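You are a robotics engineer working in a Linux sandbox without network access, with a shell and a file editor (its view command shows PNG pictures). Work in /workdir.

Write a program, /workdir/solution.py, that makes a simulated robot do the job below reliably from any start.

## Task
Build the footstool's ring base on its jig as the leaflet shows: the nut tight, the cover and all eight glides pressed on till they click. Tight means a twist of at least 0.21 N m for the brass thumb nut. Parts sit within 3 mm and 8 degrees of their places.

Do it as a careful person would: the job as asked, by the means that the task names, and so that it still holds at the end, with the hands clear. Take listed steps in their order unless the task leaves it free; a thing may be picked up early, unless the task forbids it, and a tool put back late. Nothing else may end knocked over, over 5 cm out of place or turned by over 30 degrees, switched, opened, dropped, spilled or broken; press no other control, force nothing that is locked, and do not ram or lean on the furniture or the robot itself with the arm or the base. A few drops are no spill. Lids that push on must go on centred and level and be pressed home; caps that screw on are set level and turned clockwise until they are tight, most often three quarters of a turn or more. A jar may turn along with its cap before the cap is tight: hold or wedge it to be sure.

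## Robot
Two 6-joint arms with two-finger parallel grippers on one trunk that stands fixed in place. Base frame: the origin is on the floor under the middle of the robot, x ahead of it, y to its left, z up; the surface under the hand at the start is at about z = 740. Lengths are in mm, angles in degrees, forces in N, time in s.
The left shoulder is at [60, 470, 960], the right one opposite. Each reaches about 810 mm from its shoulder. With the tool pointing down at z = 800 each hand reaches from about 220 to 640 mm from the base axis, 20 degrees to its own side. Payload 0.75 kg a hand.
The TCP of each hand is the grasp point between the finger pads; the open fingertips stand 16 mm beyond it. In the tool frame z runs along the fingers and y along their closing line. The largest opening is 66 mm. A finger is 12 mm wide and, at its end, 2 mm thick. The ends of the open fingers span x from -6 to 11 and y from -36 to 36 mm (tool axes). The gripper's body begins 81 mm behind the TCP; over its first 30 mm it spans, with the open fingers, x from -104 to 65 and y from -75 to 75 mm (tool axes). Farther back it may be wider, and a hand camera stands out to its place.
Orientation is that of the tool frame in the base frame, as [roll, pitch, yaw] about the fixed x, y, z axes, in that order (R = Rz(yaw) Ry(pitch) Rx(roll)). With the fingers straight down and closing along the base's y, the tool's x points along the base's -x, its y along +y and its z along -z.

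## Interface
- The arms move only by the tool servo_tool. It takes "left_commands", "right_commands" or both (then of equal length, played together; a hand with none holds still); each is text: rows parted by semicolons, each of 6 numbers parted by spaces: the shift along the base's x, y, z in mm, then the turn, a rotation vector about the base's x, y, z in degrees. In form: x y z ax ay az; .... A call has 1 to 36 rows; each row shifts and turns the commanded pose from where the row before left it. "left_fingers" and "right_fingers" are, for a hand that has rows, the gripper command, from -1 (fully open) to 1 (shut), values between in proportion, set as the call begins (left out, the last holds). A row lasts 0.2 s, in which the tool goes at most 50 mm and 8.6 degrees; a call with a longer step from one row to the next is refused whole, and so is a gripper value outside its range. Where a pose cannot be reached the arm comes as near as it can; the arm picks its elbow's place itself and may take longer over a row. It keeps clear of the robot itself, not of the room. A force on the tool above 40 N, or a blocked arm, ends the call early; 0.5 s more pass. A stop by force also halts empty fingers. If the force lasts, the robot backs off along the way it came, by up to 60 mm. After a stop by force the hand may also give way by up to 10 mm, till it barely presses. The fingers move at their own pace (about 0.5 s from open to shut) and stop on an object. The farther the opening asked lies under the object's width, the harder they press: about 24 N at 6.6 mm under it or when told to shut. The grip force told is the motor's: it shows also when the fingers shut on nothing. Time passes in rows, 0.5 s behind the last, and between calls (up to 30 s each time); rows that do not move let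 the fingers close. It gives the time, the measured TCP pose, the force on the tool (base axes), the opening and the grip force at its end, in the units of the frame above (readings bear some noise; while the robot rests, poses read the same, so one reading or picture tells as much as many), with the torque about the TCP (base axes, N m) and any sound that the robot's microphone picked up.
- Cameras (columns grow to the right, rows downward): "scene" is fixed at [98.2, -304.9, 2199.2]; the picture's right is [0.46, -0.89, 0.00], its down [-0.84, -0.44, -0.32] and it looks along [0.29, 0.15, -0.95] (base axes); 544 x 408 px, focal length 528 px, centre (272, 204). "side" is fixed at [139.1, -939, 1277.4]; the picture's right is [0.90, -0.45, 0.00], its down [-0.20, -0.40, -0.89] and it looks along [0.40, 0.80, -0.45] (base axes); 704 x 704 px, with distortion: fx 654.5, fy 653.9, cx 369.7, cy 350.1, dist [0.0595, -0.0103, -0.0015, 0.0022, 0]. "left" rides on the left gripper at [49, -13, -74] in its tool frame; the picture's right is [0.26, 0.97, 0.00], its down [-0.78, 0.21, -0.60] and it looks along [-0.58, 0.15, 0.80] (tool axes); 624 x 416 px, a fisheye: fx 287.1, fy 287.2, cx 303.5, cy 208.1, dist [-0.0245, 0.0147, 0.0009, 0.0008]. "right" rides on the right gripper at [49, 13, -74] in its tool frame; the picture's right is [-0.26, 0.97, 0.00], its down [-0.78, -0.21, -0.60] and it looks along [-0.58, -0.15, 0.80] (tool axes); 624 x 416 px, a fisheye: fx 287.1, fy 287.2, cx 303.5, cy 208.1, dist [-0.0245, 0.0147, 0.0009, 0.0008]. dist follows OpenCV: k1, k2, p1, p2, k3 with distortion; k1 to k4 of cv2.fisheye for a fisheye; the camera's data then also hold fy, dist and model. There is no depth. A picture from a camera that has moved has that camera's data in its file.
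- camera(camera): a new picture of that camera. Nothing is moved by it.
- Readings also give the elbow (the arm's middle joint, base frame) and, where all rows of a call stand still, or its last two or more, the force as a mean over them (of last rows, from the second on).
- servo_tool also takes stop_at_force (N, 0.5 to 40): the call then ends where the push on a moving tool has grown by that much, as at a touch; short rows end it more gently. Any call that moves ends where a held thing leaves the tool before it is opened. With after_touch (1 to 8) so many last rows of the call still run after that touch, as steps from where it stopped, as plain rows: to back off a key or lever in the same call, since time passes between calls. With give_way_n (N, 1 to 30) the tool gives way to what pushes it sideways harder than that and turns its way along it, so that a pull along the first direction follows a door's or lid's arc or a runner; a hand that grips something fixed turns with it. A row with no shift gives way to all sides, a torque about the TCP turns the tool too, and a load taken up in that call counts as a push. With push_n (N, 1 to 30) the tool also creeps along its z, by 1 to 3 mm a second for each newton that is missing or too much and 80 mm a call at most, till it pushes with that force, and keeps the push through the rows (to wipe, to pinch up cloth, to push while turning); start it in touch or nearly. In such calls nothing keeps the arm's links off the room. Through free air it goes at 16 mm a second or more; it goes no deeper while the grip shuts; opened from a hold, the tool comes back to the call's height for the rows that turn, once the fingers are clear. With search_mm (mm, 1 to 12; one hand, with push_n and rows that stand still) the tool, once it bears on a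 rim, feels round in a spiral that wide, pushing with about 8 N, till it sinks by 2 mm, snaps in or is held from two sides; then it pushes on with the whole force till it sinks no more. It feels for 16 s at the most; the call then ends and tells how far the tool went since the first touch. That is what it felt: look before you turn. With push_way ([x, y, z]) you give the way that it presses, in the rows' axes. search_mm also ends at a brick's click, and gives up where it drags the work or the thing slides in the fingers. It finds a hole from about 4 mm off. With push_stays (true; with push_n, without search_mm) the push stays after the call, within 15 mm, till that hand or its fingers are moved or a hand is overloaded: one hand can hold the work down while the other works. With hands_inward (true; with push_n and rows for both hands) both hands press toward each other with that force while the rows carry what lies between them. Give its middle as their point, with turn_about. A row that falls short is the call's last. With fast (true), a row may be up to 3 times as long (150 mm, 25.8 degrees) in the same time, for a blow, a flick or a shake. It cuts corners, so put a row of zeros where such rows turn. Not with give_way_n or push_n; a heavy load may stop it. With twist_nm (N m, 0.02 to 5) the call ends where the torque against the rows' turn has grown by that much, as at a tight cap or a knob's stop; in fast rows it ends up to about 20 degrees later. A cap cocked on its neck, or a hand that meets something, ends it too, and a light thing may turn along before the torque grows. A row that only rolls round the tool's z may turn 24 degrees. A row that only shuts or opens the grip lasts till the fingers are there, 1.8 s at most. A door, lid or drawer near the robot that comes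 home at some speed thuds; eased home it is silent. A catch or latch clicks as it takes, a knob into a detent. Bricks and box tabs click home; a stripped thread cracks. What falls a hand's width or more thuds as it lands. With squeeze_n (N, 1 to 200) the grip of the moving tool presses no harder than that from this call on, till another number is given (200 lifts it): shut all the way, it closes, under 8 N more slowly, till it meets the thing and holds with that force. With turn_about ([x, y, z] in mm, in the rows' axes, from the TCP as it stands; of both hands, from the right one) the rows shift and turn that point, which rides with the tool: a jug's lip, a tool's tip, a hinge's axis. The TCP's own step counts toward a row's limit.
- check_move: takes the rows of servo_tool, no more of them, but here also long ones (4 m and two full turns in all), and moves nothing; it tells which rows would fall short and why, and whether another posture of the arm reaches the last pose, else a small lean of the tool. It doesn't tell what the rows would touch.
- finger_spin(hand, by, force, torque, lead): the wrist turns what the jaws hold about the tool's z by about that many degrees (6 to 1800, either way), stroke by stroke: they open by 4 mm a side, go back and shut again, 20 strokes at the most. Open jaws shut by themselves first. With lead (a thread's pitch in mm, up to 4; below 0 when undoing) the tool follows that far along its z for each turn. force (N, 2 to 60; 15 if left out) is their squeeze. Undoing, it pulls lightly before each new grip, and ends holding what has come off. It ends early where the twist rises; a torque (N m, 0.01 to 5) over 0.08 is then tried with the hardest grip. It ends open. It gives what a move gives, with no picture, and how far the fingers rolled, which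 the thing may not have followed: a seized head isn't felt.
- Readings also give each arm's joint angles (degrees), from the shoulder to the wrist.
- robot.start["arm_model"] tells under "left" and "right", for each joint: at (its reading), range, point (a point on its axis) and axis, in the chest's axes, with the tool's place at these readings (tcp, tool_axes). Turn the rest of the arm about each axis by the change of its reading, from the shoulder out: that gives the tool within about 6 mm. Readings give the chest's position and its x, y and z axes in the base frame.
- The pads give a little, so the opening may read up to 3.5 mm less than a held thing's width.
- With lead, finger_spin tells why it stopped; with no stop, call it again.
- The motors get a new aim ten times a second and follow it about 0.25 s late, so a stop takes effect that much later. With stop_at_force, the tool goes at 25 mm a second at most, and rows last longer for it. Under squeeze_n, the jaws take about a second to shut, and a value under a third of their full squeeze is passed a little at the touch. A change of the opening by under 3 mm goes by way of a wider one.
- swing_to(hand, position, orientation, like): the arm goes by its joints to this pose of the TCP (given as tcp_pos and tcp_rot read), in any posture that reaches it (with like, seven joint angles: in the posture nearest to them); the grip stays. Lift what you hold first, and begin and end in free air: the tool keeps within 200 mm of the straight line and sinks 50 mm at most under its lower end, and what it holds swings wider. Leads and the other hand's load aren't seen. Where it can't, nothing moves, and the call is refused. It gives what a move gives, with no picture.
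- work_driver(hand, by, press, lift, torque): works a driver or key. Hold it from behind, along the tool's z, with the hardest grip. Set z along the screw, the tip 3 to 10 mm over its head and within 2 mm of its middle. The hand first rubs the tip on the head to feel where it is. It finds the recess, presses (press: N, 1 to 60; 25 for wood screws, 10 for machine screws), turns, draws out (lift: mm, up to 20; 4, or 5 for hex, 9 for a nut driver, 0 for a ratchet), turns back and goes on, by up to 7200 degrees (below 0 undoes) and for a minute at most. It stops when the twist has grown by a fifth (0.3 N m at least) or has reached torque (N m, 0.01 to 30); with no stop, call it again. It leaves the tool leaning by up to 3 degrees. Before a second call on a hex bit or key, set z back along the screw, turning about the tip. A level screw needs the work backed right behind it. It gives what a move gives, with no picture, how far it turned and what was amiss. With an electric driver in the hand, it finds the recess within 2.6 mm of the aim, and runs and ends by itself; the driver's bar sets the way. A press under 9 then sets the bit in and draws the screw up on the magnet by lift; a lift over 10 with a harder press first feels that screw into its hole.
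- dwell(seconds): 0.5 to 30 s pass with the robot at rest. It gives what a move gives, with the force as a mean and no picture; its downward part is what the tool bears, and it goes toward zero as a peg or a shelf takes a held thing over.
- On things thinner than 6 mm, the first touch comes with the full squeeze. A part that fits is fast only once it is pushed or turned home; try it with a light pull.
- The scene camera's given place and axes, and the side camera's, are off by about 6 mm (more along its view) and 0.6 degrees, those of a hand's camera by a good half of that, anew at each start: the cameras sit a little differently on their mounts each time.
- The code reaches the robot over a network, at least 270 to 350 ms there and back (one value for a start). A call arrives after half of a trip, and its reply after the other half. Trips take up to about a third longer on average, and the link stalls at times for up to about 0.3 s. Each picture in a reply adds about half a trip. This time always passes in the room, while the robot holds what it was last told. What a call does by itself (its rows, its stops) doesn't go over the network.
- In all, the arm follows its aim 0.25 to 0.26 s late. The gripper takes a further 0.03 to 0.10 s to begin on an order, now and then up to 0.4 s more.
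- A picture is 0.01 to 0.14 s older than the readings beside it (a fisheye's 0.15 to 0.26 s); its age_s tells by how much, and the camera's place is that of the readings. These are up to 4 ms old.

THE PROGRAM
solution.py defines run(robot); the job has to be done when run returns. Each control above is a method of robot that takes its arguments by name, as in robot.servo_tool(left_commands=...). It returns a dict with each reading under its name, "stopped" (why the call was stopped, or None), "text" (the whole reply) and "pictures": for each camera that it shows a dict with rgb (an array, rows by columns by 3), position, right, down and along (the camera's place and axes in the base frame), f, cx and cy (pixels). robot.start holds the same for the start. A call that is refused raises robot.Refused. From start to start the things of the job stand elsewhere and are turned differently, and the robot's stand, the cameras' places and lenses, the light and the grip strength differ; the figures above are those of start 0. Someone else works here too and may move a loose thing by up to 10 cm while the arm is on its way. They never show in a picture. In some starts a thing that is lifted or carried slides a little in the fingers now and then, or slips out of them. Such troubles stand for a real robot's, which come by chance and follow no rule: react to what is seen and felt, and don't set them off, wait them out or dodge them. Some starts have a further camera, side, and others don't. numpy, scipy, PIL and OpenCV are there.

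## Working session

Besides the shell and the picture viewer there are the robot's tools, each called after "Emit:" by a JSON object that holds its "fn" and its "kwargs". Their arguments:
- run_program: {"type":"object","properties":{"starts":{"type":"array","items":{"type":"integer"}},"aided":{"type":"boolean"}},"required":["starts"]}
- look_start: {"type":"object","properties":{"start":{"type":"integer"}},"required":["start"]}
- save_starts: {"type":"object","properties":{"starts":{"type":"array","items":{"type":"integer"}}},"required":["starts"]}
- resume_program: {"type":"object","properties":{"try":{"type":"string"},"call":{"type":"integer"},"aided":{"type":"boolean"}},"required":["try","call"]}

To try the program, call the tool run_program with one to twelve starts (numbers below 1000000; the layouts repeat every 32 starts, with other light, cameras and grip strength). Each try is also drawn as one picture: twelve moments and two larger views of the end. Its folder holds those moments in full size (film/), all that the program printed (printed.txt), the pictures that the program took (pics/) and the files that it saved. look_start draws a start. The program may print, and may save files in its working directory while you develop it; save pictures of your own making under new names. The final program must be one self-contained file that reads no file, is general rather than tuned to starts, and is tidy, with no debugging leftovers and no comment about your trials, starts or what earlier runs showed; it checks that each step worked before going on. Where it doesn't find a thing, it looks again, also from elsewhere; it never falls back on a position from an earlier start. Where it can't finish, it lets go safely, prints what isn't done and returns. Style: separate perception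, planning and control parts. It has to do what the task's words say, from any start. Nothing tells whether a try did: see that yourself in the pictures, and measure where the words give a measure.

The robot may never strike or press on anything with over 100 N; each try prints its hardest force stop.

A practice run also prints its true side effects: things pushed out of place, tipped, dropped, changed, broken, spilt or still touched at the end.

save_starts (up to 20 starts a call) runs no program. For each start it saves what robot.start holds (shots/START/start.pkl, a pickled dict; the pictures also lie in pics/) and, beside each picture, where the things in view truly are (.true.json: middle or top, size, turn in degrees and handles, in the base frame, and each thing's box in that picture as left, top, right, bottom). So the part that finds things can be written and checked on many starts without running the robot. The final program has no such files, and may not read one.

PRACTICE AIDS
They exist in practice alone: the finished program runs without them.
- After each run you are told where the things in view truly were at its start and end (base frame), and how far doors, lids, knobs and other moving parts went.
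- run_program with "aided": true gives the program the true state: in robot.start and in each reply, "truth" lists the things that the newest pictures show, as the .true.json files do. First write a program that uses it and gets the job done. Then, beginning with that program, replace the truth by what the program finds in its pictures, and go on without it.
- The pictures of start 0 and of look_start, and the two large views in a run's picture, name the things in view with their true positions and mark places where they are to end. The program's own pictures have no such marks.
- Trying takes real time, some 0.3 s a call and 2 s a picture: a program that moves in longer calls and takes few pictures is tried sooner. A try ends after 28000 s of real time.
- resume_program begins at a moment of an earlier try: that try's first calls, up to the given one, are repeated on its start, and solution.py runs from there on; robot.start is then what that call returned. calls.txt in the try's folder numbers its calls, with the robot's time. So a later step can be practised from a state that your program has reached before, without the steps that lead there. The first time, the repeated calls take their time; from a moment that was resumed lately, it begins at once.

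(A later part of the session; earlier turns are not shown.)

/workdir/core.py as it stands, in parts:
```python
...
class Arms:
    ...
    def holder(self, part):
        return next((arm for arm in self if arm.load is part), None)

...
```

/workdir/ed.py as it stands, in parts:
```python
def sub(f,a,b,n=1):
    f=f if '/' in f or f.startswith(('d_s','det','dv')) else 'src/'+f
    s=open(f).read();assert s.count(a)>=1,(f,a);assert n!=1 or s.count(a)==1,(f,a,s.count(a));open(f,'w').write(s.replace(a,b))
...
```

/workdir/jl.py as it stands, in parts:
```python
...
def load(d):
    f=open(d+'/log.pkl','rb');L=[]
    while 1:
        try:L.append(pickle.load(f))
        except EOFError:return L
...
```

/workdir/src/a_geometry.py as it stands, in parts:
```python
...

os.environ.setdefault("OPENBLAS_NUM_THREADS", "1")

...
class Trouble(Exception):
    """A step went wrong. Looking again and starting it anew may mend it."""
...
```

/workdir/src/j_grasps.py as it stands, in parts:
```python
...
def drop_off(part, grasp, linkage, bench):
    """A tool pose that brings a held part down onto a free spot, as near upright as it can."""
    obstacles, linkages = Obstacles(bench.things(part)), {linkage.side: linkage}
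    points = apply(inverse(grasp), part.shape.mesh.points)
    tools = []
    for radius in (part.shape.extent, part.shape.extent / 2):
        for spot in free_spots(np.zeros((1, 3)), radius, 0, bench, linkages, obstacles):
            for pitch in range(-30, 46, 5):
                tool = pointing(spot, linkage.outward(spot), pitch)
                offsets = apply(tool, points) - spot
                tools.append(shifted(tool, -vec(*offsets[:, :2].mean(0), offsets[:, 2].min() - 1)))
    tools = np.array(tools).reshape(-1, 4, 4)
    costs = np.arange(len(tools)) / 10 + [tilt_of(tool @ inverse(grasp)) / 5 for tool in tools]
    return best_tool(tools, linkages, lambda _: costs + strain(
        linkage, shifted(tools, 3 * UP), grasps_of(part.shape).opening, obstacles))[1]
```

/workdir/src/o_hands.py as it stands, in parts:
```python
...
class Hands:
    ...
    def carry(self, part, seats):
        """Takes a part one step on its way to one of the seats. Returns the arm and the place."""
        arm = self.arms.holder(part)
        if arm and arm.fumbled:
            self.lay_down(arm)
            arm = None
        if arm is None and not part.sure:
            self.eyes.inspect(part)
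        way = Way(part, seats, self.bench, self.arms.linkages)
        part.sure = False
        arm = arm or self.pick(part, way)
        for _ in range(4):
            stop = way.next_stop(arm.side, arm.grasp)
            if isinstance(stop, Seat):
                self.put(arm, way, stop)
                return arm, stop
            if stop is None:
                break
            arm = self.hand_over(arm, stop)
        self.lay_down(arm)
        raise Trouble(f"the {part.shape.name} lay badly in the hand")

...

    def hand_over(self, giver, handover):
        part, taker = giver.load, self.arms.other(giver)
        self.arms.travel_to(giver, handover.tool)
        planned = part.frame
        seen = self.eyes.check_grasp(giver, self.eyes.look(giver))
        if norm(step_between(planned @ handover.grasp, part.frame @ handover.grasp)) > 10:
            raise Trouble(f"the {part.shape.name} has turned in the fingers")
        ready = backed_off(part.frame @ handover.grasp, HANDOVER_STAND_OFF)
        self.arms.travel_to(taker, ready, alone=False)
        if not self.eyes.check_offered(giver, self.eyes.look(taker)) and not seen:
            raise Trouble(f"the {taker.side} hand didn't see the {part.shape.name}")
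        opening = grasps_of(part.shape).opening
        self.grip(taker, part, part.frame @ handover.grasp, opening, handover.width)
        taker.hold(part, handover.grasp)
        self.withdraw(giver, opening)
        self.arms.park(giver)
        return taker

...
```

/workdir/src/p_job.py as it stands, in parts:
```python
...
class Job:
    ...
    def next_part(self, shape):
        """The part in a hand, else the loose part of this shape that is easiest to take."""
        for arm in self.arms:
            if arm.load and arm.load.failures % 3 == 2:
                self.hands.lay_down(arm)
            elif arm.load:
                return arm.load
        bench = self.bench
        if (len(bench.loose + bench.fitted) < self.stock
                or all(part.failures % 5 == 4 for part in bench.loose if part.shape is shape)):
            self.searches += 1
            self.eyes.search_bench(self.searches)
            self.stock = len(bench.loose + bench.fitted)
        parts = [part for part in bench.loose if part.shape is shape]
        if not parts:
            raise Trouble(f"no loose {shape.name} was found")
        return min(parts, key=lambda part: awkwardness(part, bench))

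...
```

```bash
cd /workdir && python3 - <<'E'
from ed import *
sub('o_hands.py','''        for _ in range(4):
            stop = way''','''        for _ in range(7):
            stop = way''')
sub('o_hands.py','''    def hand_over(self, giver, handover):
''','''    def hand_over(self, giver, handover):
        """Passes a part on, unless it has turned in the fingers. Returns the arm that has it."""
''')
sub('o_hands.py','''part.frame @ handover.grasp)) > 10:
            raise Trouble(f"the {part.shape.name} has turned in the fingers")
''','''part.frame @ handover.grasp)) > 10:
            return giver
''')
E
cat src/e_calibration.py; sed -n 30,135p src/a_geometry.py
```

```text
# ======================================================================================
# Perception: the cameras' mounts, the arms' errors and the fixtures
# ======================================================================================

@dataclass
class Shot:
    """A hand camera's picture, with the arm's readings when it was taken."""
    side: str
    joints: np.ndarray
    opening: float
    picture: Picture

    def block_roots(self, mount, margin):
        self.picture.frame = mount
        for corners in finger_roots(self.opening):
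            self.picture.block(np.array(list(itertools.product(*corners))), margin)

    def develop(self, mount, linkage):
        """The picture with the fingers blocked out and the camera in its true place."""
        self.block_roots(mount, 4)
        for mirror in (1, -1):
            self.picture.block(finger_loops(self.opening).reshape(-1, 3) * (1, mirror, 1), 3)
        self.picture.frame = linkage.tool(self.joints) @ mount
        return self.picture


def find_mount(shots):
    """The pose of a hand's camera in the tool frame, from how it sees the open fingers."""
    told = inverse(Linkage(shots[0].side).tool(shots[0].joints)) @ shots[0].picture.frame
    for shot in shots:
        shot.block_roots(told, 16)
    pictures = [shot.picture for shot in shots]
    fingers = Thing(fingers_shape(np.median([shot.opening for shot in shots])), np.eye(4))
    doubt = Doubt(told, 2.5, 2.5, 2.5, 0.3, 0.3, 0.3)
    guesses = doubt.poses(fingers.frame, lattice(x=(8, 1), y=(8, 1), z=(6, 2)))
    start, _ = search(fingers, guesses, pictures[:3], 2.5)
    return inverse(fit(fingers, doubt, pictures, start=start).frame) @ told


def on_table(frame, shift, turn):
    """The doubt on a thing that stands on something level."""
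    return Doubt(pose(frame[:3, 3]), shift, shift, 0.01, 0.01, 0.01, turn)


def search_table(shape, near, pictures, farthest, spacing, yaws, blur, others=()):
    """The pose on the table, around a place, that the pictures bear out best."""
    found = []
    for yaw in yaws:
        thing = Thing(shape, pose(vec(*near[:2], TABLE), rot(UP * yaw)))
        steps = lattice(x=(farthest, spacing), y=(farthest, spacing))
        guesses = on_table(thing.frame, 1, 1).poses(thing.frame, steps)
        found.append(search(thing, guesses, pictures, blur, others))
    return max(found, key=lambda pair: pair[1])[0]


def find_jig(pictures):
    """Roughly where the jig stands, from pictures that overlook the bench."""
    ring = search_table(RING, vec(520, 0), pictures, 380, 6, [0], 1.5)
    return search_table(JIG, ring[:3, 3], pictures, 6, 3, range(-45, 45, 2), 1.2)


def find_fixture(shape, near, pictures, others):
    """The pose of a fixture that stands within a hand's width of a place, or None."""
    pictures = [picture for picture in pictures if picture.shows(picture.pixels(near))]
    pictures = sorted(pictures, key=lambda picture: norm(picture.eye - near))[:5]
    if not pictures:
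        return None
    frame = search_table(shape, near, pictures, 112, 8, range(-15, 16, 5), 3.5, others)
    found = fit(Thing(shape, frame), on_table(frame, 10, 5), pictures, others, (8, 6, 4, 3, 2, 2))
    return found.frame if found.share > 0.4 else None


def sight_jig(picture, jig, farthest, others=()):
    """Fits the jig in a picture whose camera may be turned by up to `farthest` degrees."""
    thing = Thing(JIG, jig)
    doubt = Doubt(picture.frame, *np.repeat([3 * farthest, farthest / 2], 3))
    steps = lattice(rx=(farthest, 0.9), ry=(farthest, 0.9), rz=(farthest / 2, 2.5))
    start, _ = search(thing, doubt.poses(jig, steps), [picture], 3, others, 0.04)
    return fit(thing, doubt, [picture], others, (12, 10, 8, 6, 5, 4, 3, 2, 2, 1.5), start)


class Calibration:
    """Finds the errors of both arms, and the jig's pose, from how their cameras see the jig."""

    SIDES = ("left", "right")
    UNMODELLED = np.repeat([0.3, 0.08], 3)

    def __init__(self, mounts, jig):
        self.mounts, self.rough_jig = mounts, jig
        self.spread = np.r_[Linkage.SPREAD, Linkage.SPREAD, 20, 20, 2]
        self.state, self.sightings = np.zeros(len(self.spread)), []
        self.linkages, self.jig = self.unpack(self.state)

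    def unpack(self, state):
        values = state * self.spread
        linkages = {side: Linkage(side, errors)
                    for side, errors in zip(self.SIDES, np.split(values[:-3], 2))}
        x, y, yaw = values[-3:]
        return linkages, nudged(self.rough_jig, vec(x, y, 0, 0, 0, yaw))

    def misfits(self, state):
        linkages, jig = self.unpack(state)
        rows = [state]
        for shot, seen, weight in self.sightings:
            camera = linkages[shot.side].tool(shot.joints) @ self.mounts[shot.side]
            rows.append(weight @ step_between(np.eye(4), inverse(camera) @ jig @ inverse(seen)))
        return np.concatenate(rows)

    def add(self, shot, farthest):
        picture = shot.develop(self.mounts[shot.side], self.linkages[shot.side])
        found = sight_jig(picture, self.jig, farthest)
        if found.share < 0.55 or found.count < 100:
            return False
        scatter = np.linalg.inv(found.information + 1e-4 * np.eye(6))
        weight = np.linalg.inv(np.linalg.cholesky(scatter + np.diag(self.UNMODELLED ** 2)))
        self.sightings.append((shot, inverse(picture.frame) @ found.frame, weight))
        self.state = least_squares(self.misfits, self.state, loss="soft_l1", f_scale=2.5,
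                                   ftol=1e-4, max_nfev=12).x
        self.linkages, self.jig = self.unpack(self.state)
        return True

    def learn(self, shots):
        """Takes in all shots. Tells whether each arm has seen the jig often enough."""
        missed = [shot for shot in shots if not self.add(shot, 10 if self.count(shot.side) < 2 else 4)]
        for shot in missed:
            self.add(shot, 2)
        return min(map(self.count, self.SIDES)) >= 4

    def count(self, side):
        return sum(shot.side == side for shot, _, _ in self.sightings)
class NoRoom(Trouble):
    """A part has nowhere to wait for the arm that reaches its seat."""


# ======================================================================================
# Geometry. Poses are 4 x 4 matrices; lengths are in mm and angles in degrees.
# ======================================================================================

EX, EY, UP = np.eye(3)


def vec(*values):
    return np.array(values, float)


def norm(v):
    return np.linalg.norm(v, axis=-1)


def unit(v):
    return v / np.maximum(norm(v), 1e-12)[..., None]


def sind(angle):
    return np.sin(np.radians(angle))


def cosd(angle):
    return np.cos(np.radians(angle))


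def heading(v):
    return np.degrees(np.arctan2(v[1], v[0]))


def level(angle):
    """The level unit vector with this heading."""
    return vec(cosd(angle), sind(angle), 0)


def wrap(angle, period=360):
    return (angle + period / 2) % period - period / 2


def angle_between(a, b):
    return np.degrees(np.arccos(np.clip(unit(a) @ unit(b), -1, 1)))


def rot(turn):
    """The rotation matrix of a rotation vector."""
    return cv2.Rodrigues(np.radians(np.asarray(turn, float)))[0]


def turn_of(rotation):
    """The rotation vector of a rotation matrix."""
    return Rotation.from_matrix(rotation[:3, :3]).as_rotvec(degrees=True)


def pose(position=(0, 0, 0), rotation=np.eye(3)):
    result = np.eye(4)
    result[:3, :3], result[:3, 3] = rotation, position
    return result


def inverse(frame):
    return np.linalg.inv(frame)


def apply(frame, points):
    return np.asarray(points, float) @ frame[:3, :3].T + frame[:3, 3]


def apply_each(frames, points):
    return points @ np.swapaxes(frames[:, :3, :3], 1, 2) + frames[:, None, :3, 3]


def shifted(frame, shift):
    return pose(shift) @ frame


def nudged(frame, step):
    """The frame shifted by step[:3] and turned about its own origin by step[3:]."""
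    return pose(frame[:3, 3] + step[:3], rot(step[3:]) @ frame[:3, :3])


def step_between(start, end):
    """The step with which nudged() takes one frame to the other."""
    return np.r_[end[:3, 3] - start[:3, 3], turn_of(end[:3, :3] @ start[:3, :3].T)]


def turning(turn, about=(0, 0, 0)):
    return pose(about, rot(turn)) @ pose(-np.asarray(about))


def tilt_of(frame):
    return angle_between(frame[:3, 2], UP)


def turn_onto(a, b):
    """The least turn that takes direction a to direction b."""
    axis = np.cross(a, b)
    if norm(axis) < 1e-9:
        axis = np.cross(a, EX if abs(unit(a)[0]) < 0.9 else EY)
    return unit(axis) * angle_between(a, b)
```

```bash
cd /workdir && sed -n 190,232p src/a_geometry.py; sed -n 1,94p src/b_shapes.py
```

```text
    def dots(self, spacing, faces):
        """Points spread evenly over some of the faces."""
        a, b, c = corners = self.points[self.faces[faces].T]
        counts = np.ceil(2 * norm(np.cross(b - a, c - a)) / spacing ** 2).astype(int)
        shares = np.random.default_rng(0).dirichlet((1, 1, 1), counts.sum())
        points = np.einsum("nk,knc->nc", shares, np.repeat(corners, counts, 1))
        cells = np.floor(points / spacing) @ (1, 1e3, 1e6)
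        return points[np.unique(cells, return_index=True)[1]]


def skin(loops):
    """The surface through loops of points, each running anticlockwise round the way on."""
    count, size = loops.shape[:2]
    i, j = np.mgrid[:count - 1, :size]
    a, b = i * size + j, i * size + (j + 1) % size
    faces = np.r_[np.stack([a, b, b + size], -1), np.stack([a, b + size, a + size], -1)]
    return loops.reshape(-1, 3), faces.reshape(-1, 3)


def lathe(profile, sides=32, at=(0, 0, 0)):
    """The surface of revolution of (radius, height) pairs that go up its outer side."""
    circle = np.array([level(a) for a in np.arange(sides) * 360 / sides])
    return skin(np.array([radius * circle + height * UP + at for radius, height in profile]))


def hull(points):
    points = np.array(points, float)
    solid = ConvexHull(points)
    a, b, c = points[solid.simplices.T]
    inward = (np.cross(b - a, c - a) * solid.equations[:, :3]).sum(1) < 0
    return points, np.where(inward[:, None], solid.simplices[:, ::-1], solid.simplices)


def box(xs, ys, zs):
    return hull(list(itertools.product(xs, ys, zs)))


def fourfold(shell, start=0):
    """Four copies of a shell, a quarter turn apart."""
    return [(shell[0] @ rot(UP * (start + 90 * k)).T, shell[1]) for k in range(4)]
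# ======================================================================================
# Shapes: the parts, the fixtures and the hand. Origins lie at the bottom.
# ======================================================================================

TABLE = 740
WALL = 640  # to the left of the jig's place
PLATE_HALF, PLATE_TOP = 165, 14.7
RING_RADIUS, RING_BOTTOM, RING_TOP, PIN_TOP = 145, 79.4, 95, 114
POST_ANGLE = 22.5
HUB_PINS, FLANGE_TOP, STUD_TOP = 20, 40, 69
LEG_SPAN = 125
LEG_CHORD = unit(vec(LEG_SPAN, 0, 40))
FINGERTIP, PAD_MIDDLE, WIDEST = 16.8, 3.0, 66

# How the logarithms of red, green and blue mostly grow from a thing out over its rim.
DARK, BLUE, WOOD = vec(0.7, 0.3, 0), vec(1, 0, -1), vec(-1, 0, 1)
BRASS, PALE, PLAIN = vec(0, -0.6, 1), vec(0, 0, -1), vec(0, 0, 0)


class Shape:
    """A mesh made of pieces of different tones.

    It looks the same after a turn by `period` degrees about its z; 0 means round."""

    def __init__(self, name, period, *pieces):
        self.name, self.period = name, period
        self.mesh = Mesh(*[shell for _, *shells in pieces for shell in shells])
        self.tones = np.array([tone for tone, *shells in pieces for _ in shells])
        self.low, self.high = self.mesh.points.min(0), self.mesh.points.max(0)
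        self.middle = (self.low + self.high) / 2
        self.radius, self.height = self.high[1], self.high[2]
        self.extent = norm(self.mesh.points - self.middle).max()

    def dots(self):
        """Points on its surface, but for the flat of a board, on which things stand."""
        mesh = self.mesh
        low = mesh.points[mesh.faces, 2].max(1) < (BOARDS[self][2] + 0.1 if self in BOARDS else -1e9)
        return mesh.dots(2.5 if self.extent < 250 else 6, ~low | (abs(mesh.normals[:, 2]) < 0.9))


def rounded(half_x, half_y, corner, steps=4):
    """The outline of a rectangle with rounded corners, anticlockwise."""
    signs = ((1, 1), (-1, 1), (-1, -1), (1, -1))
    return np.array([(sx * (half_x - corner) + corner * cosd(90 * k + a),
                      sy * (half_y - corner) + corner * sind(90 * k + a))
                     for k, (sx, sy) in enumerate(signs) for a in np.linspace(0, 90, steps)])


def washer(radius, hole, low, high, at=(0, 0, 0), sides=32):
    return lathe([(hole, low), (radius, low), (radius, high), (hole, high), (hole, low)], sides, at)


def cap(radius, height, edge, hole, depth):
    """A puck with a rounded top edge and a hole from below."""
    shoulder = rounded(radius, height, edge)[:4]
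    return lathe([(0, depth), (hole, depth), (hole, 0), (radius, 0), *shoulder, (0, height)], 40)


def pin(radius, low, high, x, foot=(), point=4.5):
    shaft = [(radius, high - point), (0.25 * radius, high), (0, high)]
    return lathe([*foot, (radius, low), *shaft], 20, (x, 0, 0))


leg_height = CubicSpline(np.linspace(6, 119, 7), (5.5, 6.3, 15.3, 27.8, 39.7, 45.4, 44.8))


def leg_bar():
    loops = []
    for x in np.linspace(6, 119, 22):
        across = unit(vec(-leg_height(x, 1), 0, 1))
        section = rounded(np.interp(x, (6, 16, 30), (5.95, 7.05, 8.45)), 4.3, 2.1)
        loops.append(vec(x, 0, leg_height(x)) + section @ np.array([EY, across]))
    return skin(np.array(loops))


def jig_pieces():
    section = rounded(11.85, (RING_TOP - RING_BOTTOM) / 2, 3.65)
    section += (RING_RADIUS, (RING_TOP + RING_BOTTOM) / 2)
    boss = [(10.9, RING_TOP), (10.9, RING_TOP + 10)]
    bar = ((25.65, PLATE_TOP), (36, PLATE_TOP), (36, 25.8), (28.4, 25.8), (25.65, 21.5))
    plate = rounded(PLATE_HALF, PLATE_HALF, 25, 7)
    return [
        (DARK, lathe([*section, section[0]], 96),
         *fourfold(pin(3.45, RING_TOP, PIN_TOP, RING_RADIUS), 45),
         *fourfold(pin(3.45, RING_TOP + 10, PIN_TOP, RING_RADIUS, boss))),
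        (WOOD, hull([(x, y, z) for x, y in plate for z in (0, PLATE_TOP)])),
        (BLUE, *fourfold(box((132, 170), (-11.7, 11.7), (PLATE_TOP, RING_BOTTOM)), POST_ANGLE)),
        (PLAIN, *fourfold(box((142, 170), (-8.7, 8.7), (RING_TOP, 98.7)), POST_ANGLE)),
        (PALE, *fourfold(hull([(x, y, z) for x, z in bar for y in (-15.9, 15.9)])))]


JIG = Shape("jig", 90, *jig_pieces())
RING = Shape("ring", 0, jig_pieces()[0][:2])
```

```bash
cd /workdir && python3 - <<'E'
from ed import *
sub('p_job.py','''            if arm.load and arm.load.failures % 3 == 2:''','''            if arm.load and (arm.load.shape is not shape or arm.load.failures % 3 == 2):''')
sub('o_hands.py','''        arm = self.arms.holder(part)
        if arm and arm.fumbled:''','''        if not seats:
            raise Trouble(f"there is no place for the {part.shape.name}")
        arm = self.arms.holder(part)
        if arm and arm.fumbled:''')
sub('j_grasps.py','''    tools = np.array(tools).reshape(-1, 4, 4)
    costs = np.arange''','''    if not tools:
        raise Trouble(f"there is no free spot for the {part.shape.name}")
    tools = np.array(tools)
    costs = np.arange''')
sub('a_geometry.py','''"OPENBLAS_NUM_THREADS", "1")''','''"OPENBLAS_NUM_THREADS", "1")  # the matrices are small''')
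E
python3 build.py d_trace.py; awk 'length>100{print FILENAME": "FNR": "length}' src/*.py
```

```text
src/b_shapes.py: 38: 101
src/e_calibration.py: 124: 103
src/j_grasps.py: 110: 101
src/k_seats.py: 57: 103
src/m_arm.py: 147: 101
src/n_eyes.py: 81: 102
src/n_eyes.py: 98: 102
```

Emit:
{"fn": "run_program", "kwargs": {"starts": [64,33,75,52,36,39,46,47], "aided": true}}

```text
start 64: the program ran to its end; ended at 1358 s after 647 calls; force stops 0; side effects: none; picture: runs/032_start64/film.png
truly, at the start (base frame, mm): stool leg middle [711.0, 298.0, 749.0], turned 95.0 degrees; stool leg middle [470.0, 313.0, 762.0], turned -55.0 degrees; stool leg middle [558.0, 263.0, 782.0], turned -87.0 degrees; stool leg middle [660.0, 164.0, 750.0], turned 178.0 degrees; stool hub middle [707.0, -270.0, 781.0], turned -152.0 degrees; clamp disc middle [647.0, -381.0, 759.0], turned -90.0 degrees; brass thumb nut middle [545.0, -368.0, 755.0], turned 25.0 degrees; hub cover middle [487.0, -495.0, 750.0], turned -126.0 degrees; ring glide middle [384.0, -246.0, 747.0], turned -72.0 degrees; ring glide middle [435.0, -267.0, 756.0], turned 116.0 degrees; ring glide middle [779.0, -456.0, 747.0], turned 23.0 degrees; ring glide middle [524.0, -210.0, 751.0], turned -173.0 degrees; ring glide middle [393.0, -312.0, 747.0], turned 101.0 degrees; ring glide middle [617.0, -457.0, 747.0], turned -66.0 degrees; ring glide middle [390.0, -426.0, 747.0], turned 51.0 degrees; ring glide middle [576.0, -230.0, 756.0], turned 104.0 degrees
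truly, at the end (base frame, mm): stool leg middle [628.0, 21.0, 820.0], turned 42.0 degrees; stool leg middle [620.0, -98.0, 820.0], turned -48.0 degrees; stool leg middle [509.0, 28.0, 820.0], turned 131.0 degrees; stool leg middle [501.0, -90.0, 820.0], turned -138.0 degrees; stool hub middle [564.0, -34.0, 789.0], turned -95.0 degrees; clamp disc middle [564.0, -34.0, 809.0], turned -71.0 degrees; brass thumb nut middle [564.0, -34.0, 819.0], turned -6.0 degrees; hub cover middle [564.0, -34.0, 824.0], turned 45.0 degrees; ring glide middle [660.0, -143.0, 853.0], turned -101.0 degrees; ring glide middle [455.0, -129.0, 853.0], turned 76.0 degrees; ring glide middle [574.0, 111.0, 853.0], turned 94.0 degrees; ring glide middle [674.0, 61.0, 853.0], turned 100.0 degrees; ring glide middle [555.0, -179.0, 853.0], turned -175.0 degrees; ring glide middle [709.0, -44.0, 853.0], turned -96.0 degrees; ring glide middle [469.0, 75.0, 853.0], turned -45.0 degrees; ring glide middle [420.0, -24.0, 853.0], turned 66.0 degrees
DONE 647 calls 96 pics 122 cpu (0.33, 2196) []

start 33: the program ran to its end; ended at 1547 s after 670 calls; force stops 0; side effects: none; picture: runs/032_start33/film.png
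truly, at the start (base frame, mm): stool leg middle [401.0, 366.0, 753.0], turned 45.0 degrees; stool leg middle [512.0, 400.0, 782.0], turned -117.0 degrees; stool leg middle [696.0, 393.0, 749.0], turned -65.0 degrees; stool leg middle [620.0, 380.0, 782.0], turned -90.0 degrees; stool hub middle [450.0, -404.0, 774.0], turned 10.0 degrees; clamp disc middle [647.0, -281.0, 759.0], turned -90.0 degrees; brass thumb nut middle [606.0, -122.0, 754.0], turned -147.0 degrees; hub cover middle [738.0, -222.0, 750.0], turned -97.0 degrees; ring glide middle [667.0, -367.0, 747.0], turned -53.0 degrees; ring glide middle [384.0, -135.0, 747.0], turned -47.0 degrees; ring glide middle [384.0, -260.0, 747.0], turned 6.0 degrees; ring glide middle [451.0, -273.0, 756.0], turned 123.0 degrees; ring glide middle [362.0, 115.0, 747.0], turned -80.0 degrees; ring glide middle [366.0, -219.0, 747.0], turned -171.0 degrees; ring glide middle [577.0, -419.0, 747.0], turned -66.0 degrees; ring glide middle [472.0, -209.0, 756.0], turned -103.0 degrees
truly, at the end (base frame, mm): stool leg middle [506.0, 18.0, 820.0], turned -134.0 degrees; stool leg middle [621.0, 140.0, 820.0], turned 47.0 degrees; stool leg middle [625.0, 21.0, 820.0], turned -43.0 degrees; stool leg middle [502.0, 137.0, 820.0], turned 137.0 degrees; stool hub middle [563.0, 79.0, 789.0], turned 0.0 degrees; clamp disc middle [564.0, 79.0, 809.0], turned -65.0 degrees; brass thumb nut middle [563.0, 79.0, 819.0], turned -144.0 degrees; hub cover middle [563.0, 79.0, 824.0], turned -50.0 degrees; ring glide middle [708.0, 83.0, 853.0], turned -83.0 degrees; ring glide middle [419.0, 74.0, 853.0], turned 8.0 degrees; ring glide middle [568.0, -66.0, 853.0], turned -167.0 degrees; ring glide middle [669.0, -21.0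, 853.0], turned -108.0 degrees; ring glide middle [559.0, 224.0, 853.0], turned 95.0 degrees; ring glide middle [464.0, -27.0, 853.0], turned -32.0 degrees; ring glide middle [663.0, 184.0, 853.0], turned -93.0 degrees; ring glide middle [458.0, 178.0, 853.0], turned -62.0 degrees
DONE 670 calls 118 pics 123 cpu (0.29, 2177) ['107:felt', '122:the leg slipped out of the fingers', "170:a leg isn't where it was"]

start 75: the program ran to its end; ended at 421 s after 198 calls; force stops 0; side effects: none; picture: runs/032_start75/film.png
truly, at the start (base frame, mm): stool leg middle [445.0, 417.0, 760.0], turned 82.0 degrees; stool leg middle [509.0, 323.0, 782.0], turned -90.0 degrees; stool leg middle [555.0, 377.0, 758.0], turned 94.0 degrees; stool leg middle [677.0, 348.0, 752.0], turned -124.0 degrees; stool hub middle [754.0, -280.0, 774.0], turned -69.0 degrees; clamp disc middle [647.0, -331.0, 759.0], turned -90.0 degrees; brass thumb nut middle [504.0, -458.0, 746.0], turned -119.0 degrees; hub cover middle [367.0, -345.0, 750.0], turned 61.0 degrees; ring glide middle [558.0, -330.0, 756.0], turned 78.0 degrees; ring glide middle [661.0, -418.0, 747.0], turned -96.0 degrees; ring glide middle [568.0, -290.0, 756.0], turned -84.0 degrees; ring glide middle [490.0, -286.0, 756.0], turned -2.0 degrees; ring glide middle [361.0, 76.0, 747.0], turned 172.0 degrees; ring glide middle [372.0, -242.0, 747.0], turned -41.0 degrees; ring glide middle [426.0, -440.0, 747.0], turned -139.0 degrees; ring glide middle [564.0, -189.0, 756.0], turned 171.0 degrees
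truly, at the end (base frame, mm): stool leg middle [445.0, 417.0, 760.0], turned 82.0 degrees; stool leg middle [509.0, 323.0, 782.0], turned -90.0 degrees; stool leg middle [555.0, 377.0, 758.0], turned 94.0 degrees; stool leg middle [677.0, 348.0, 752.0], turned -124.0 degrees; stool hub middle [802.0, -300.0, 774.0], turned -86.0 degrees; clamp disc middle [647.0, -331.0, 759.0], turned -90.0 degrees; brass thumb nut middle [504.0, -458.0, 746.0], turned -119.0 degrees; hub cover middle [367.0, -345.0, 750.0], turned 61.0 degrees; ring glide middle [558.0, -330.0, 756.0], turned 78.0 degrees; ring glide middle [661.0, -418.0, 747.0], turned -96.0 degrees; ring glide middle [568.0, -290.0, 756.0], turned -84.0 degrees; ring glide middle [490.0, -286.0, 756.0], turned -2.0 degrees; ring glide middle [500.0, 543.0, 747.0], turned -82.0 degrees; ring glide middle [372.0, -242.0, 747.0], turned -41.0 degrees; ring glide middle [426.0, -440.0, 747.0], turned -139.0 degrees; ring glide middle [564.0, -189.0, 756.0], turned 171.0 degrees
GAVE UP at 2 198 calls 63 pics 91 cpu None ["99:a hub doesn't lie as it did", "111:a hub isn't where it was", '115:no hand gets at the hub', '119:no hand gets at the hub', '123:no hand gets at the hub', '165:no hand gets at the hub']

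start 52: the program ran to its end; ended at 1516 s after 672 calls; force stops 0; side effects: none; picture: runs/032_start52/film.png
truly, at the start (base frame, mm): stool leg middle [411.0, 326.0, 756.0], turned 79.0 degrees; stool leg middle [503.0, 272.0, 782.0], turned -90.0 degrees; stool leg middle [563.0, 273.0, 782.0], turned -90.0 degrees; stool leg middle [623.0, 273.0, 782.0], turned -90.0 degrees; stool hub middle [665.0, -259.0, 783.0], turned 83.0 degrees; clamp disc middle [647.0, -381.0, 759.0], turned -90.0 degrees; brass thumb nut middle [368.0, -234.0, 746.0], turned -1.0 degrees; hub cover middle [508.0, -397.0, 759.0], turned -121.0 degrees; ring glide middle [443.0, -338.0, 756.0], turned 178.0 degrees; ring glide middle [386.0, -342.0, 747.0], turned 92.0 degrees; ring glide middle [423.0, -493.0, 747.0], turned -111.0 degrees; ring glide middle [629.0, -435.0, 756.0], turned -93.0 degrees; ring glide middle [587.0, -358.0, 756.0], turned 134.0 degrees; ring glide middle [651.0, -491.0, 747.0], turned -154.0 degrees; ring glide middle [599.0, -229.0, 756.0], turned -173.0 degrees; ring glide middle [534.0, -461.0, 747.0], turned 69.0 degrees
truly, at the end (base frame, mm): stool leg middle [628.0, 18.0, 820.0], turned 41.0 degrees; stool leg middle [510.0, 28.0, 820.0], turned 131.0 degrees; stool leg middle [499.0, -89.0, 820.0], turned -140.0 degrees; stool leg middle [617.0, -100.0, 820.0], turned -49.0 degrees; stool hub middle [564.0, -36.0, 789.0], turned 84.0 degrees; clamp disc middle [563.0, -35.0, 809.0], turned -160.0 degrees; brass thumb nut middle [564.0, -36.0, 819.0], turned -22.0 degrees; hub cover middle [564.0, -36.0, 824.0], turned 44.0 degrees; ring glide middle [453.0, -129.0, 853.0], turned -161.0 degrees; ring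 glide middle [419.0, -23.0, 853.0], turned 55.0 degrees; ring glide middle [551.0, -180.0, 853.0], turned -87.0 degrees; ring glide middle [577.0, 109.0, 853.0], turned 14.0 degrees; ring glide middle [471.0, 76.0, 853.0], turned -80.0 degrees; ring glide middle [675.0, 58.0, 853.0], turned -53.0 degrees; ring glide middle [657.0, -147.0, 853.0], turned 124.0 degrees; ring glide middle [708.0, -48.0, 853.0], turned 51.0 degrees
DONE 672 calls 112 pics 144 cpu (0.27, 2186) ['315:felt', '438:felt', '471:felt']

start 36: the program ran to its end; ended at 1720 s after 750 calls; force stops 0; side effects: none; picture: runs/032_start36/film.png
truly, at the start (base frame, mm): stool leg middle [336.0, 283.0, 749.0], turned -97.0 degrees; stool leg middle [658.0, 345.0, 754.0], turned -5.0 degrees; stool leg middle [513.0, 324.0, 782.0], turned -91.0 degrees; stool leg middle [607.0, 236.0, 755.0], turned -140.0 degrees; stool hub middle [631.0, -193.0, 783.0], turned 123.0 degrees; clamp disc middle [597.0, -331.0, 759.0], turned -90.0 degrees; brass thumb nut middle [542.0, -258.0, 755.0], turned -136.0 degrees; hub cover middle [750.0, -240.0, 750.0], turned 11.0 degrees; ring glide middle [400.0, -326.0, 756.0], turned 110.0 degrees; ring glide middle [742.0, -366.0, 747.0], turned 104.0 degrees; ring glide middle [383.0, -255.0, 756.0], turned -172.0 degrees; ring glide middle [556.0, -153.0, 752.0], turned -152.0 degrees; ring glide middle [525.0, -448.0, 747.0], turned -170.0 degrees; ring glide middle [473.0, -438.0, 747.0], turned -175.0 degrees; ring glide middle [396.0, -434.0, 747.0], turned -95.0 degrees; ring glide middle [338.0, -240.0, 747.0], turned -73.0 degrees
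truly, at the end (base frame, mm): stool leg middle [573.0, 90.0, 820.0], turned 48.0 degrees; stool leg middle [576.0, -29.0, 820.0], turned -43.0 degrees; stool leg middle [455.0, 88.0, 820.0], turned 137.0 degrees; stool leg middle [457.0, -31.0, 820.0], turned -133.0 degrees; stool hub middle [516.0, 29.0, 789.0], turned 90.0 degrees; clamp disc middle [516.0, 30.0, 809.0], turned -74.0 degrees; brass thumb nut middle [516.0, 29.0, 819.0], turned 148.0 degrees; hub cover middle [516.0, 29.0, 824.0], turned 78.0 degrees; ring glide middle [416.0, -76.0, 853.0], turned 89.0 degrees; ring glide middle [512.0, 174.0, 853.0], turned 142.0 degrees; ring glide middle [661.0, 33.0, 853.0], turned -113.0 degrees; ring glide middle [615.0, 135.0, 853.0], turned -15.0 degrees; ring glide middle [621.0, -70.0, 853.0], turned -126.0 degrees; ring glide middle [371.0, 26.0, 853.0], turned 55.0 degrees; ring glide middle [410.0, 129.0, 853.0], turned -43.0 degrees; ring glide middle [519.0, -116.0, 853.0], turned 81.0 degrees
DONE 750 calls 136 pics 199 cpu (0.27, 2188) ['50:the leg slipped out of the fingers', "58:a leg doesn't lie as it did", "437:a glide doesn't lie as it did", '493:the glide slipped out of the fingers', '574:the glide has turned in the fingers', "584:a glide doesn't lie as it did", "625:a glide isn't where it was"]

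start 39: the program ran to its end; ended at 1764 s after 755 calls; force stops 0; side effects: none; picture: runs/032_start39/film.png
truly, at the start (base frame, mm): stool leg middle [349.0, 367.0, 754.0], turned -51.0 degrees; stool leg middle [457.0, 331.0, 782.0], turned -93.0 degrees; stool leg middle [517.0, 328.0, 782.0], turned -93.0 degrees; stool leg middle [656.0, 375.0, 755.0], turned 23.0 degrees; stool hub middle [791.0, -322.0, 774.0], turned 164.0 degrees; clamp disc middle [597.0, -331.0, 759.0], turned -90.0 degrees; brass thumb nut middle [433.0, -344.0, 755.0], turned 74.0 degrees; hub cover middle [655.0, -424.0, 750.0], turned 100.0 degrees; ring glide middle [608.0, -161.0, 751.0], turned -1.0 degrees; ring glide middle [515.0, -218.0, 756.0], turned -133.0 degrees; ring glide middle [317.0, -264.0, 747.0], turned -134.0 degrees; ring glide middle [300.0, -62.0, 747.0], turned 84.0 degrees; ring glide middle [530.0, -453.0, 747.0], turned -165.0 degrees; ring glide middle [327.0, -373.0, 747.0], turned -68.0 degrees; ring glide middle [386.0, -433.0, 747.0], turned -110.0 degrees; ring glide middle [711.0, -290.0, 747.0], turned 1.0 degrees
truly, at the end (base frame, mm): stool leg middle [577.0, -30.0, 820.0], turned -43.0 degrees; stool leg middle [455.0, 86.0, 820.0], turned 137.0 degrees; stool leg middle [574.0, 90.0, 820.0], turned 47.0 degrees; stool leg middle [458.0, -33.0, 820.0], turned -133.0 degrees; stool hub middle [516.0, 28.0, 789.0], turned 91.0 degrees; clamp disc middle [517.0, 29.0, 809.0], turned 29.0 degrees; brass thumb nut middle [516.0, 28.0, 819.0], turned -49.0 degrees; hub cover middle [516.0, 28.0, 824.0], turned 164.0 degrees; ring glide middle [661.0, 32.0, 853.0], turned 38.0 degrees; ring glide middle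 [621.0, -72.0, 853.0], turned -119.0 degrees; ring glide middle [371.0, 24.0, 853.0], turned 93.0 degrees; ring glide middle [416.0, -77.0, 853.0], turned -116.0 degrees; ring glide middle [616.0, 133.0, 853.0], turned -18.0 degrees; ring glide middle [520.0, -117.0, 853.0], turned -169.0 degrees; ring glide middle [411.0, 128.0, 853.0], turned -144.0 degrees; ring glide middle [512.0, 173.0, 853.0], turned -33.0 degrees
DONE 755 calls 127 pics 147 cpu (0.27, 2166) ['311:felt', '431:felt', '562:the fingers missed the glide']

start 46: the program ran to its end; ended at 1415 s after 624 calls; force stops 0; side effects: none; picture: runs/032_start46/film.png
truly, at the start (base frame, mm): stool leg middle [339.0, 324.0, 752.0], turned -90.0 degrees; stool leg middle [459.0, 273.0, 782.0], turned -90.0 degrees; stool leg middle [519.0, 273.0, 782.0], turned -90.0 degrees; stool leg middle [579.0, 273.0, 782.0], turned -90.0 degrees; stool hub middle [750.0, -308.0, 774.0], turned 20.0 degrees; clamp disc middle [597.0, -381.0, 759.0], turned -90.0 degrees; brass thumb nut middle [333.0, -280.0, 746.0], turned 88.0 degrees; hub cover middle [427.0, -492.0, 750.0], turned -38.0 degrees; ring glide middle [678.0, -334.0, 747.0], turned 59.0 degrees; ring glide middle [378.0, -259.0, 756.0], turned -131.0 degrees; ring glide middle [608.0, -254.0, 756.0], turned 26.0 degrees; ring glide middle [444.0, -371.0, 756.0], turned 31.0 degrees; ring glide middle [316.0, -105.0, 747.0], turned -159.0 degrees; ring glide middle [697.0, -404.0, 747.0], turned 111.0 degrees; ring glide middle [369.0, -420.0, 756.0], turned 151.0 degrees; ring glide middle [611.0, -463.0, 747.0], turned 79.0 degrees
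truly, at the end (base frame, mm): stool leg middle [576.0, 24.0, 820.0], turned 41.0 degrees; stool leg middle [457.0, 33.0, 820.0], turned 131.0 degrees; stool leg middle [568.0, -95.0, 820.0], turned -48.0 degrees; stool leg middle [449.0, -87.0, 820.0], turned -138.0 degrees; stool hub middle [512.0, -31.0, 789.0], turned 85.0 degrees; clamp disc middle [512.0, -31.0, 809.0], turned -12.0 degrees; brass thumb nut middle [512.0, -31.0, 819.0], turned -27.0 degrees; hub cover middle [512.0, -31.0, 824.0], turned -87.0 degrees; ring glide middle [522.0, 114.0, 853.0], turned 97.0 degrees; ring glide middle [404.0, -127.0, 853.0], turned -83.0 degrees; ring glide middle [417.0, 78.0, 853.0], turned 47.0 degrees; ring glide middle [368.0, -22.0, 853.0], turned -15.0 degrees; ring glide middle [608.0, -140.0, 853.0], turned 8.0 degrees; ring glide middle [621.0, 65.0, 853.0], turned -179.0 degrees; ring glide middle [503.0, -176.0, 853.0], turned -162.0 degrees; ring glide middle [657.0, -40.0, 853.0], turned 74.0 degrees
DONE 624 calls 103 pics 136 cpu (0.32, 2172) ['190:the leg slipped out of the fingers', '284:felt']

start 47: the program ran to its end; ended at 1480 s after 651 calls; force stops 0; side effects: none; picture: runs/032_start47/film.png
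truly, at the start (base frame, mm): stool leg middle [413.0, 354.0, 782.0], turned -74.0 degrees; stool leg middle [636.0, 354.0, 749.0], turned -90.0 degrees; stool leg middle [525.0, 325.0, 782.0], turned -91.0 degrees; stool leg middle [585.0, 325.0, 782.0], turned -91.0 degrees; stool hub middle [771.0, -298.0, 774.0], turned 107.0 degrees; clamp disc middle [597.0, -331.0, 759.0], turned -90.0 degrees; brass thumb nut middle [475.0, -456.0, 746.0], turned 104.0 degrees; hub cover middle [563.0, -403.0, 755.0], turned 25.0 degrees; ring glide middle [479.0, -225.0, 756.0], turned 104.0 degrees; ring glide middle [317.0, -360.0, 747.0], turned -75.0 degrees; ring glide middle [606.0, -179.0, 756.0], turned 48.0 degrees; ring glide middle [453.0, -328.0, 756.0], turned 77.0 degrees; ring glide middle [404.0, -412.0, 747.0], turned 63.0 degrees; ring glide middle [317.0, -144.0, 747.0], turned 91.0 degrees; ring glide middle [499.0, -402.0, 747.0], turned -114.0 degrees; ring glide middle [557.0, -250.0, 756.0], turned 158.0 degrees
truly, at the end (base frame, mm): stool leg middle [453.0, 87.0, 820.0], turned 137.0 degrees; stool leg middle [574.0, -29.0, 820.0], turned -43.0 degrees; stool leg middle [572.0, 90.0, 820.0], turned 47.0 degrees; stool leg middle [456.0, -31.0, 820.0], turned -133.0 degrees; stool hub middle [514.0, 29.0, 789.0], turned -180.0 degrees; clamp disc middle [513.0, 29.0, 809.0], turned -63.0 degrees; brass thumb nut middle [514.0, 29.0, 819.0], turned -152.0 degrees; hub cover middle [514.0, 29.0, 824.0], turned 143.0 degrees; ring glide middle [369.0, 26.0, 853.0], turned -91.0 degrees; ring glide middle [619.0, -71.0, 853.0], turned 29.0 degrees; ring glide middle [614.0, 134.0, 853.0], turned -108.0 degrees; ring glide middle [518.0,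 -116.0, 853.0], turned 170.0 degrees; ring glide middle [409.0, 129.0, 853.0], turned 39.0 degrees; ring glide middle [414.0, -76.0, 853.0], turned 49.0 degrees; ring glide middle [511.0, 174.0, 853.0], turned -141.0 degrees; ring glide middle [659.0, 33.0, 853.0], turned -165.0 degrees
DONE 651 calls 111 pics 116 cpu (0.27, 2180) ['272:felt', '500:the fingers missed the glide']
```

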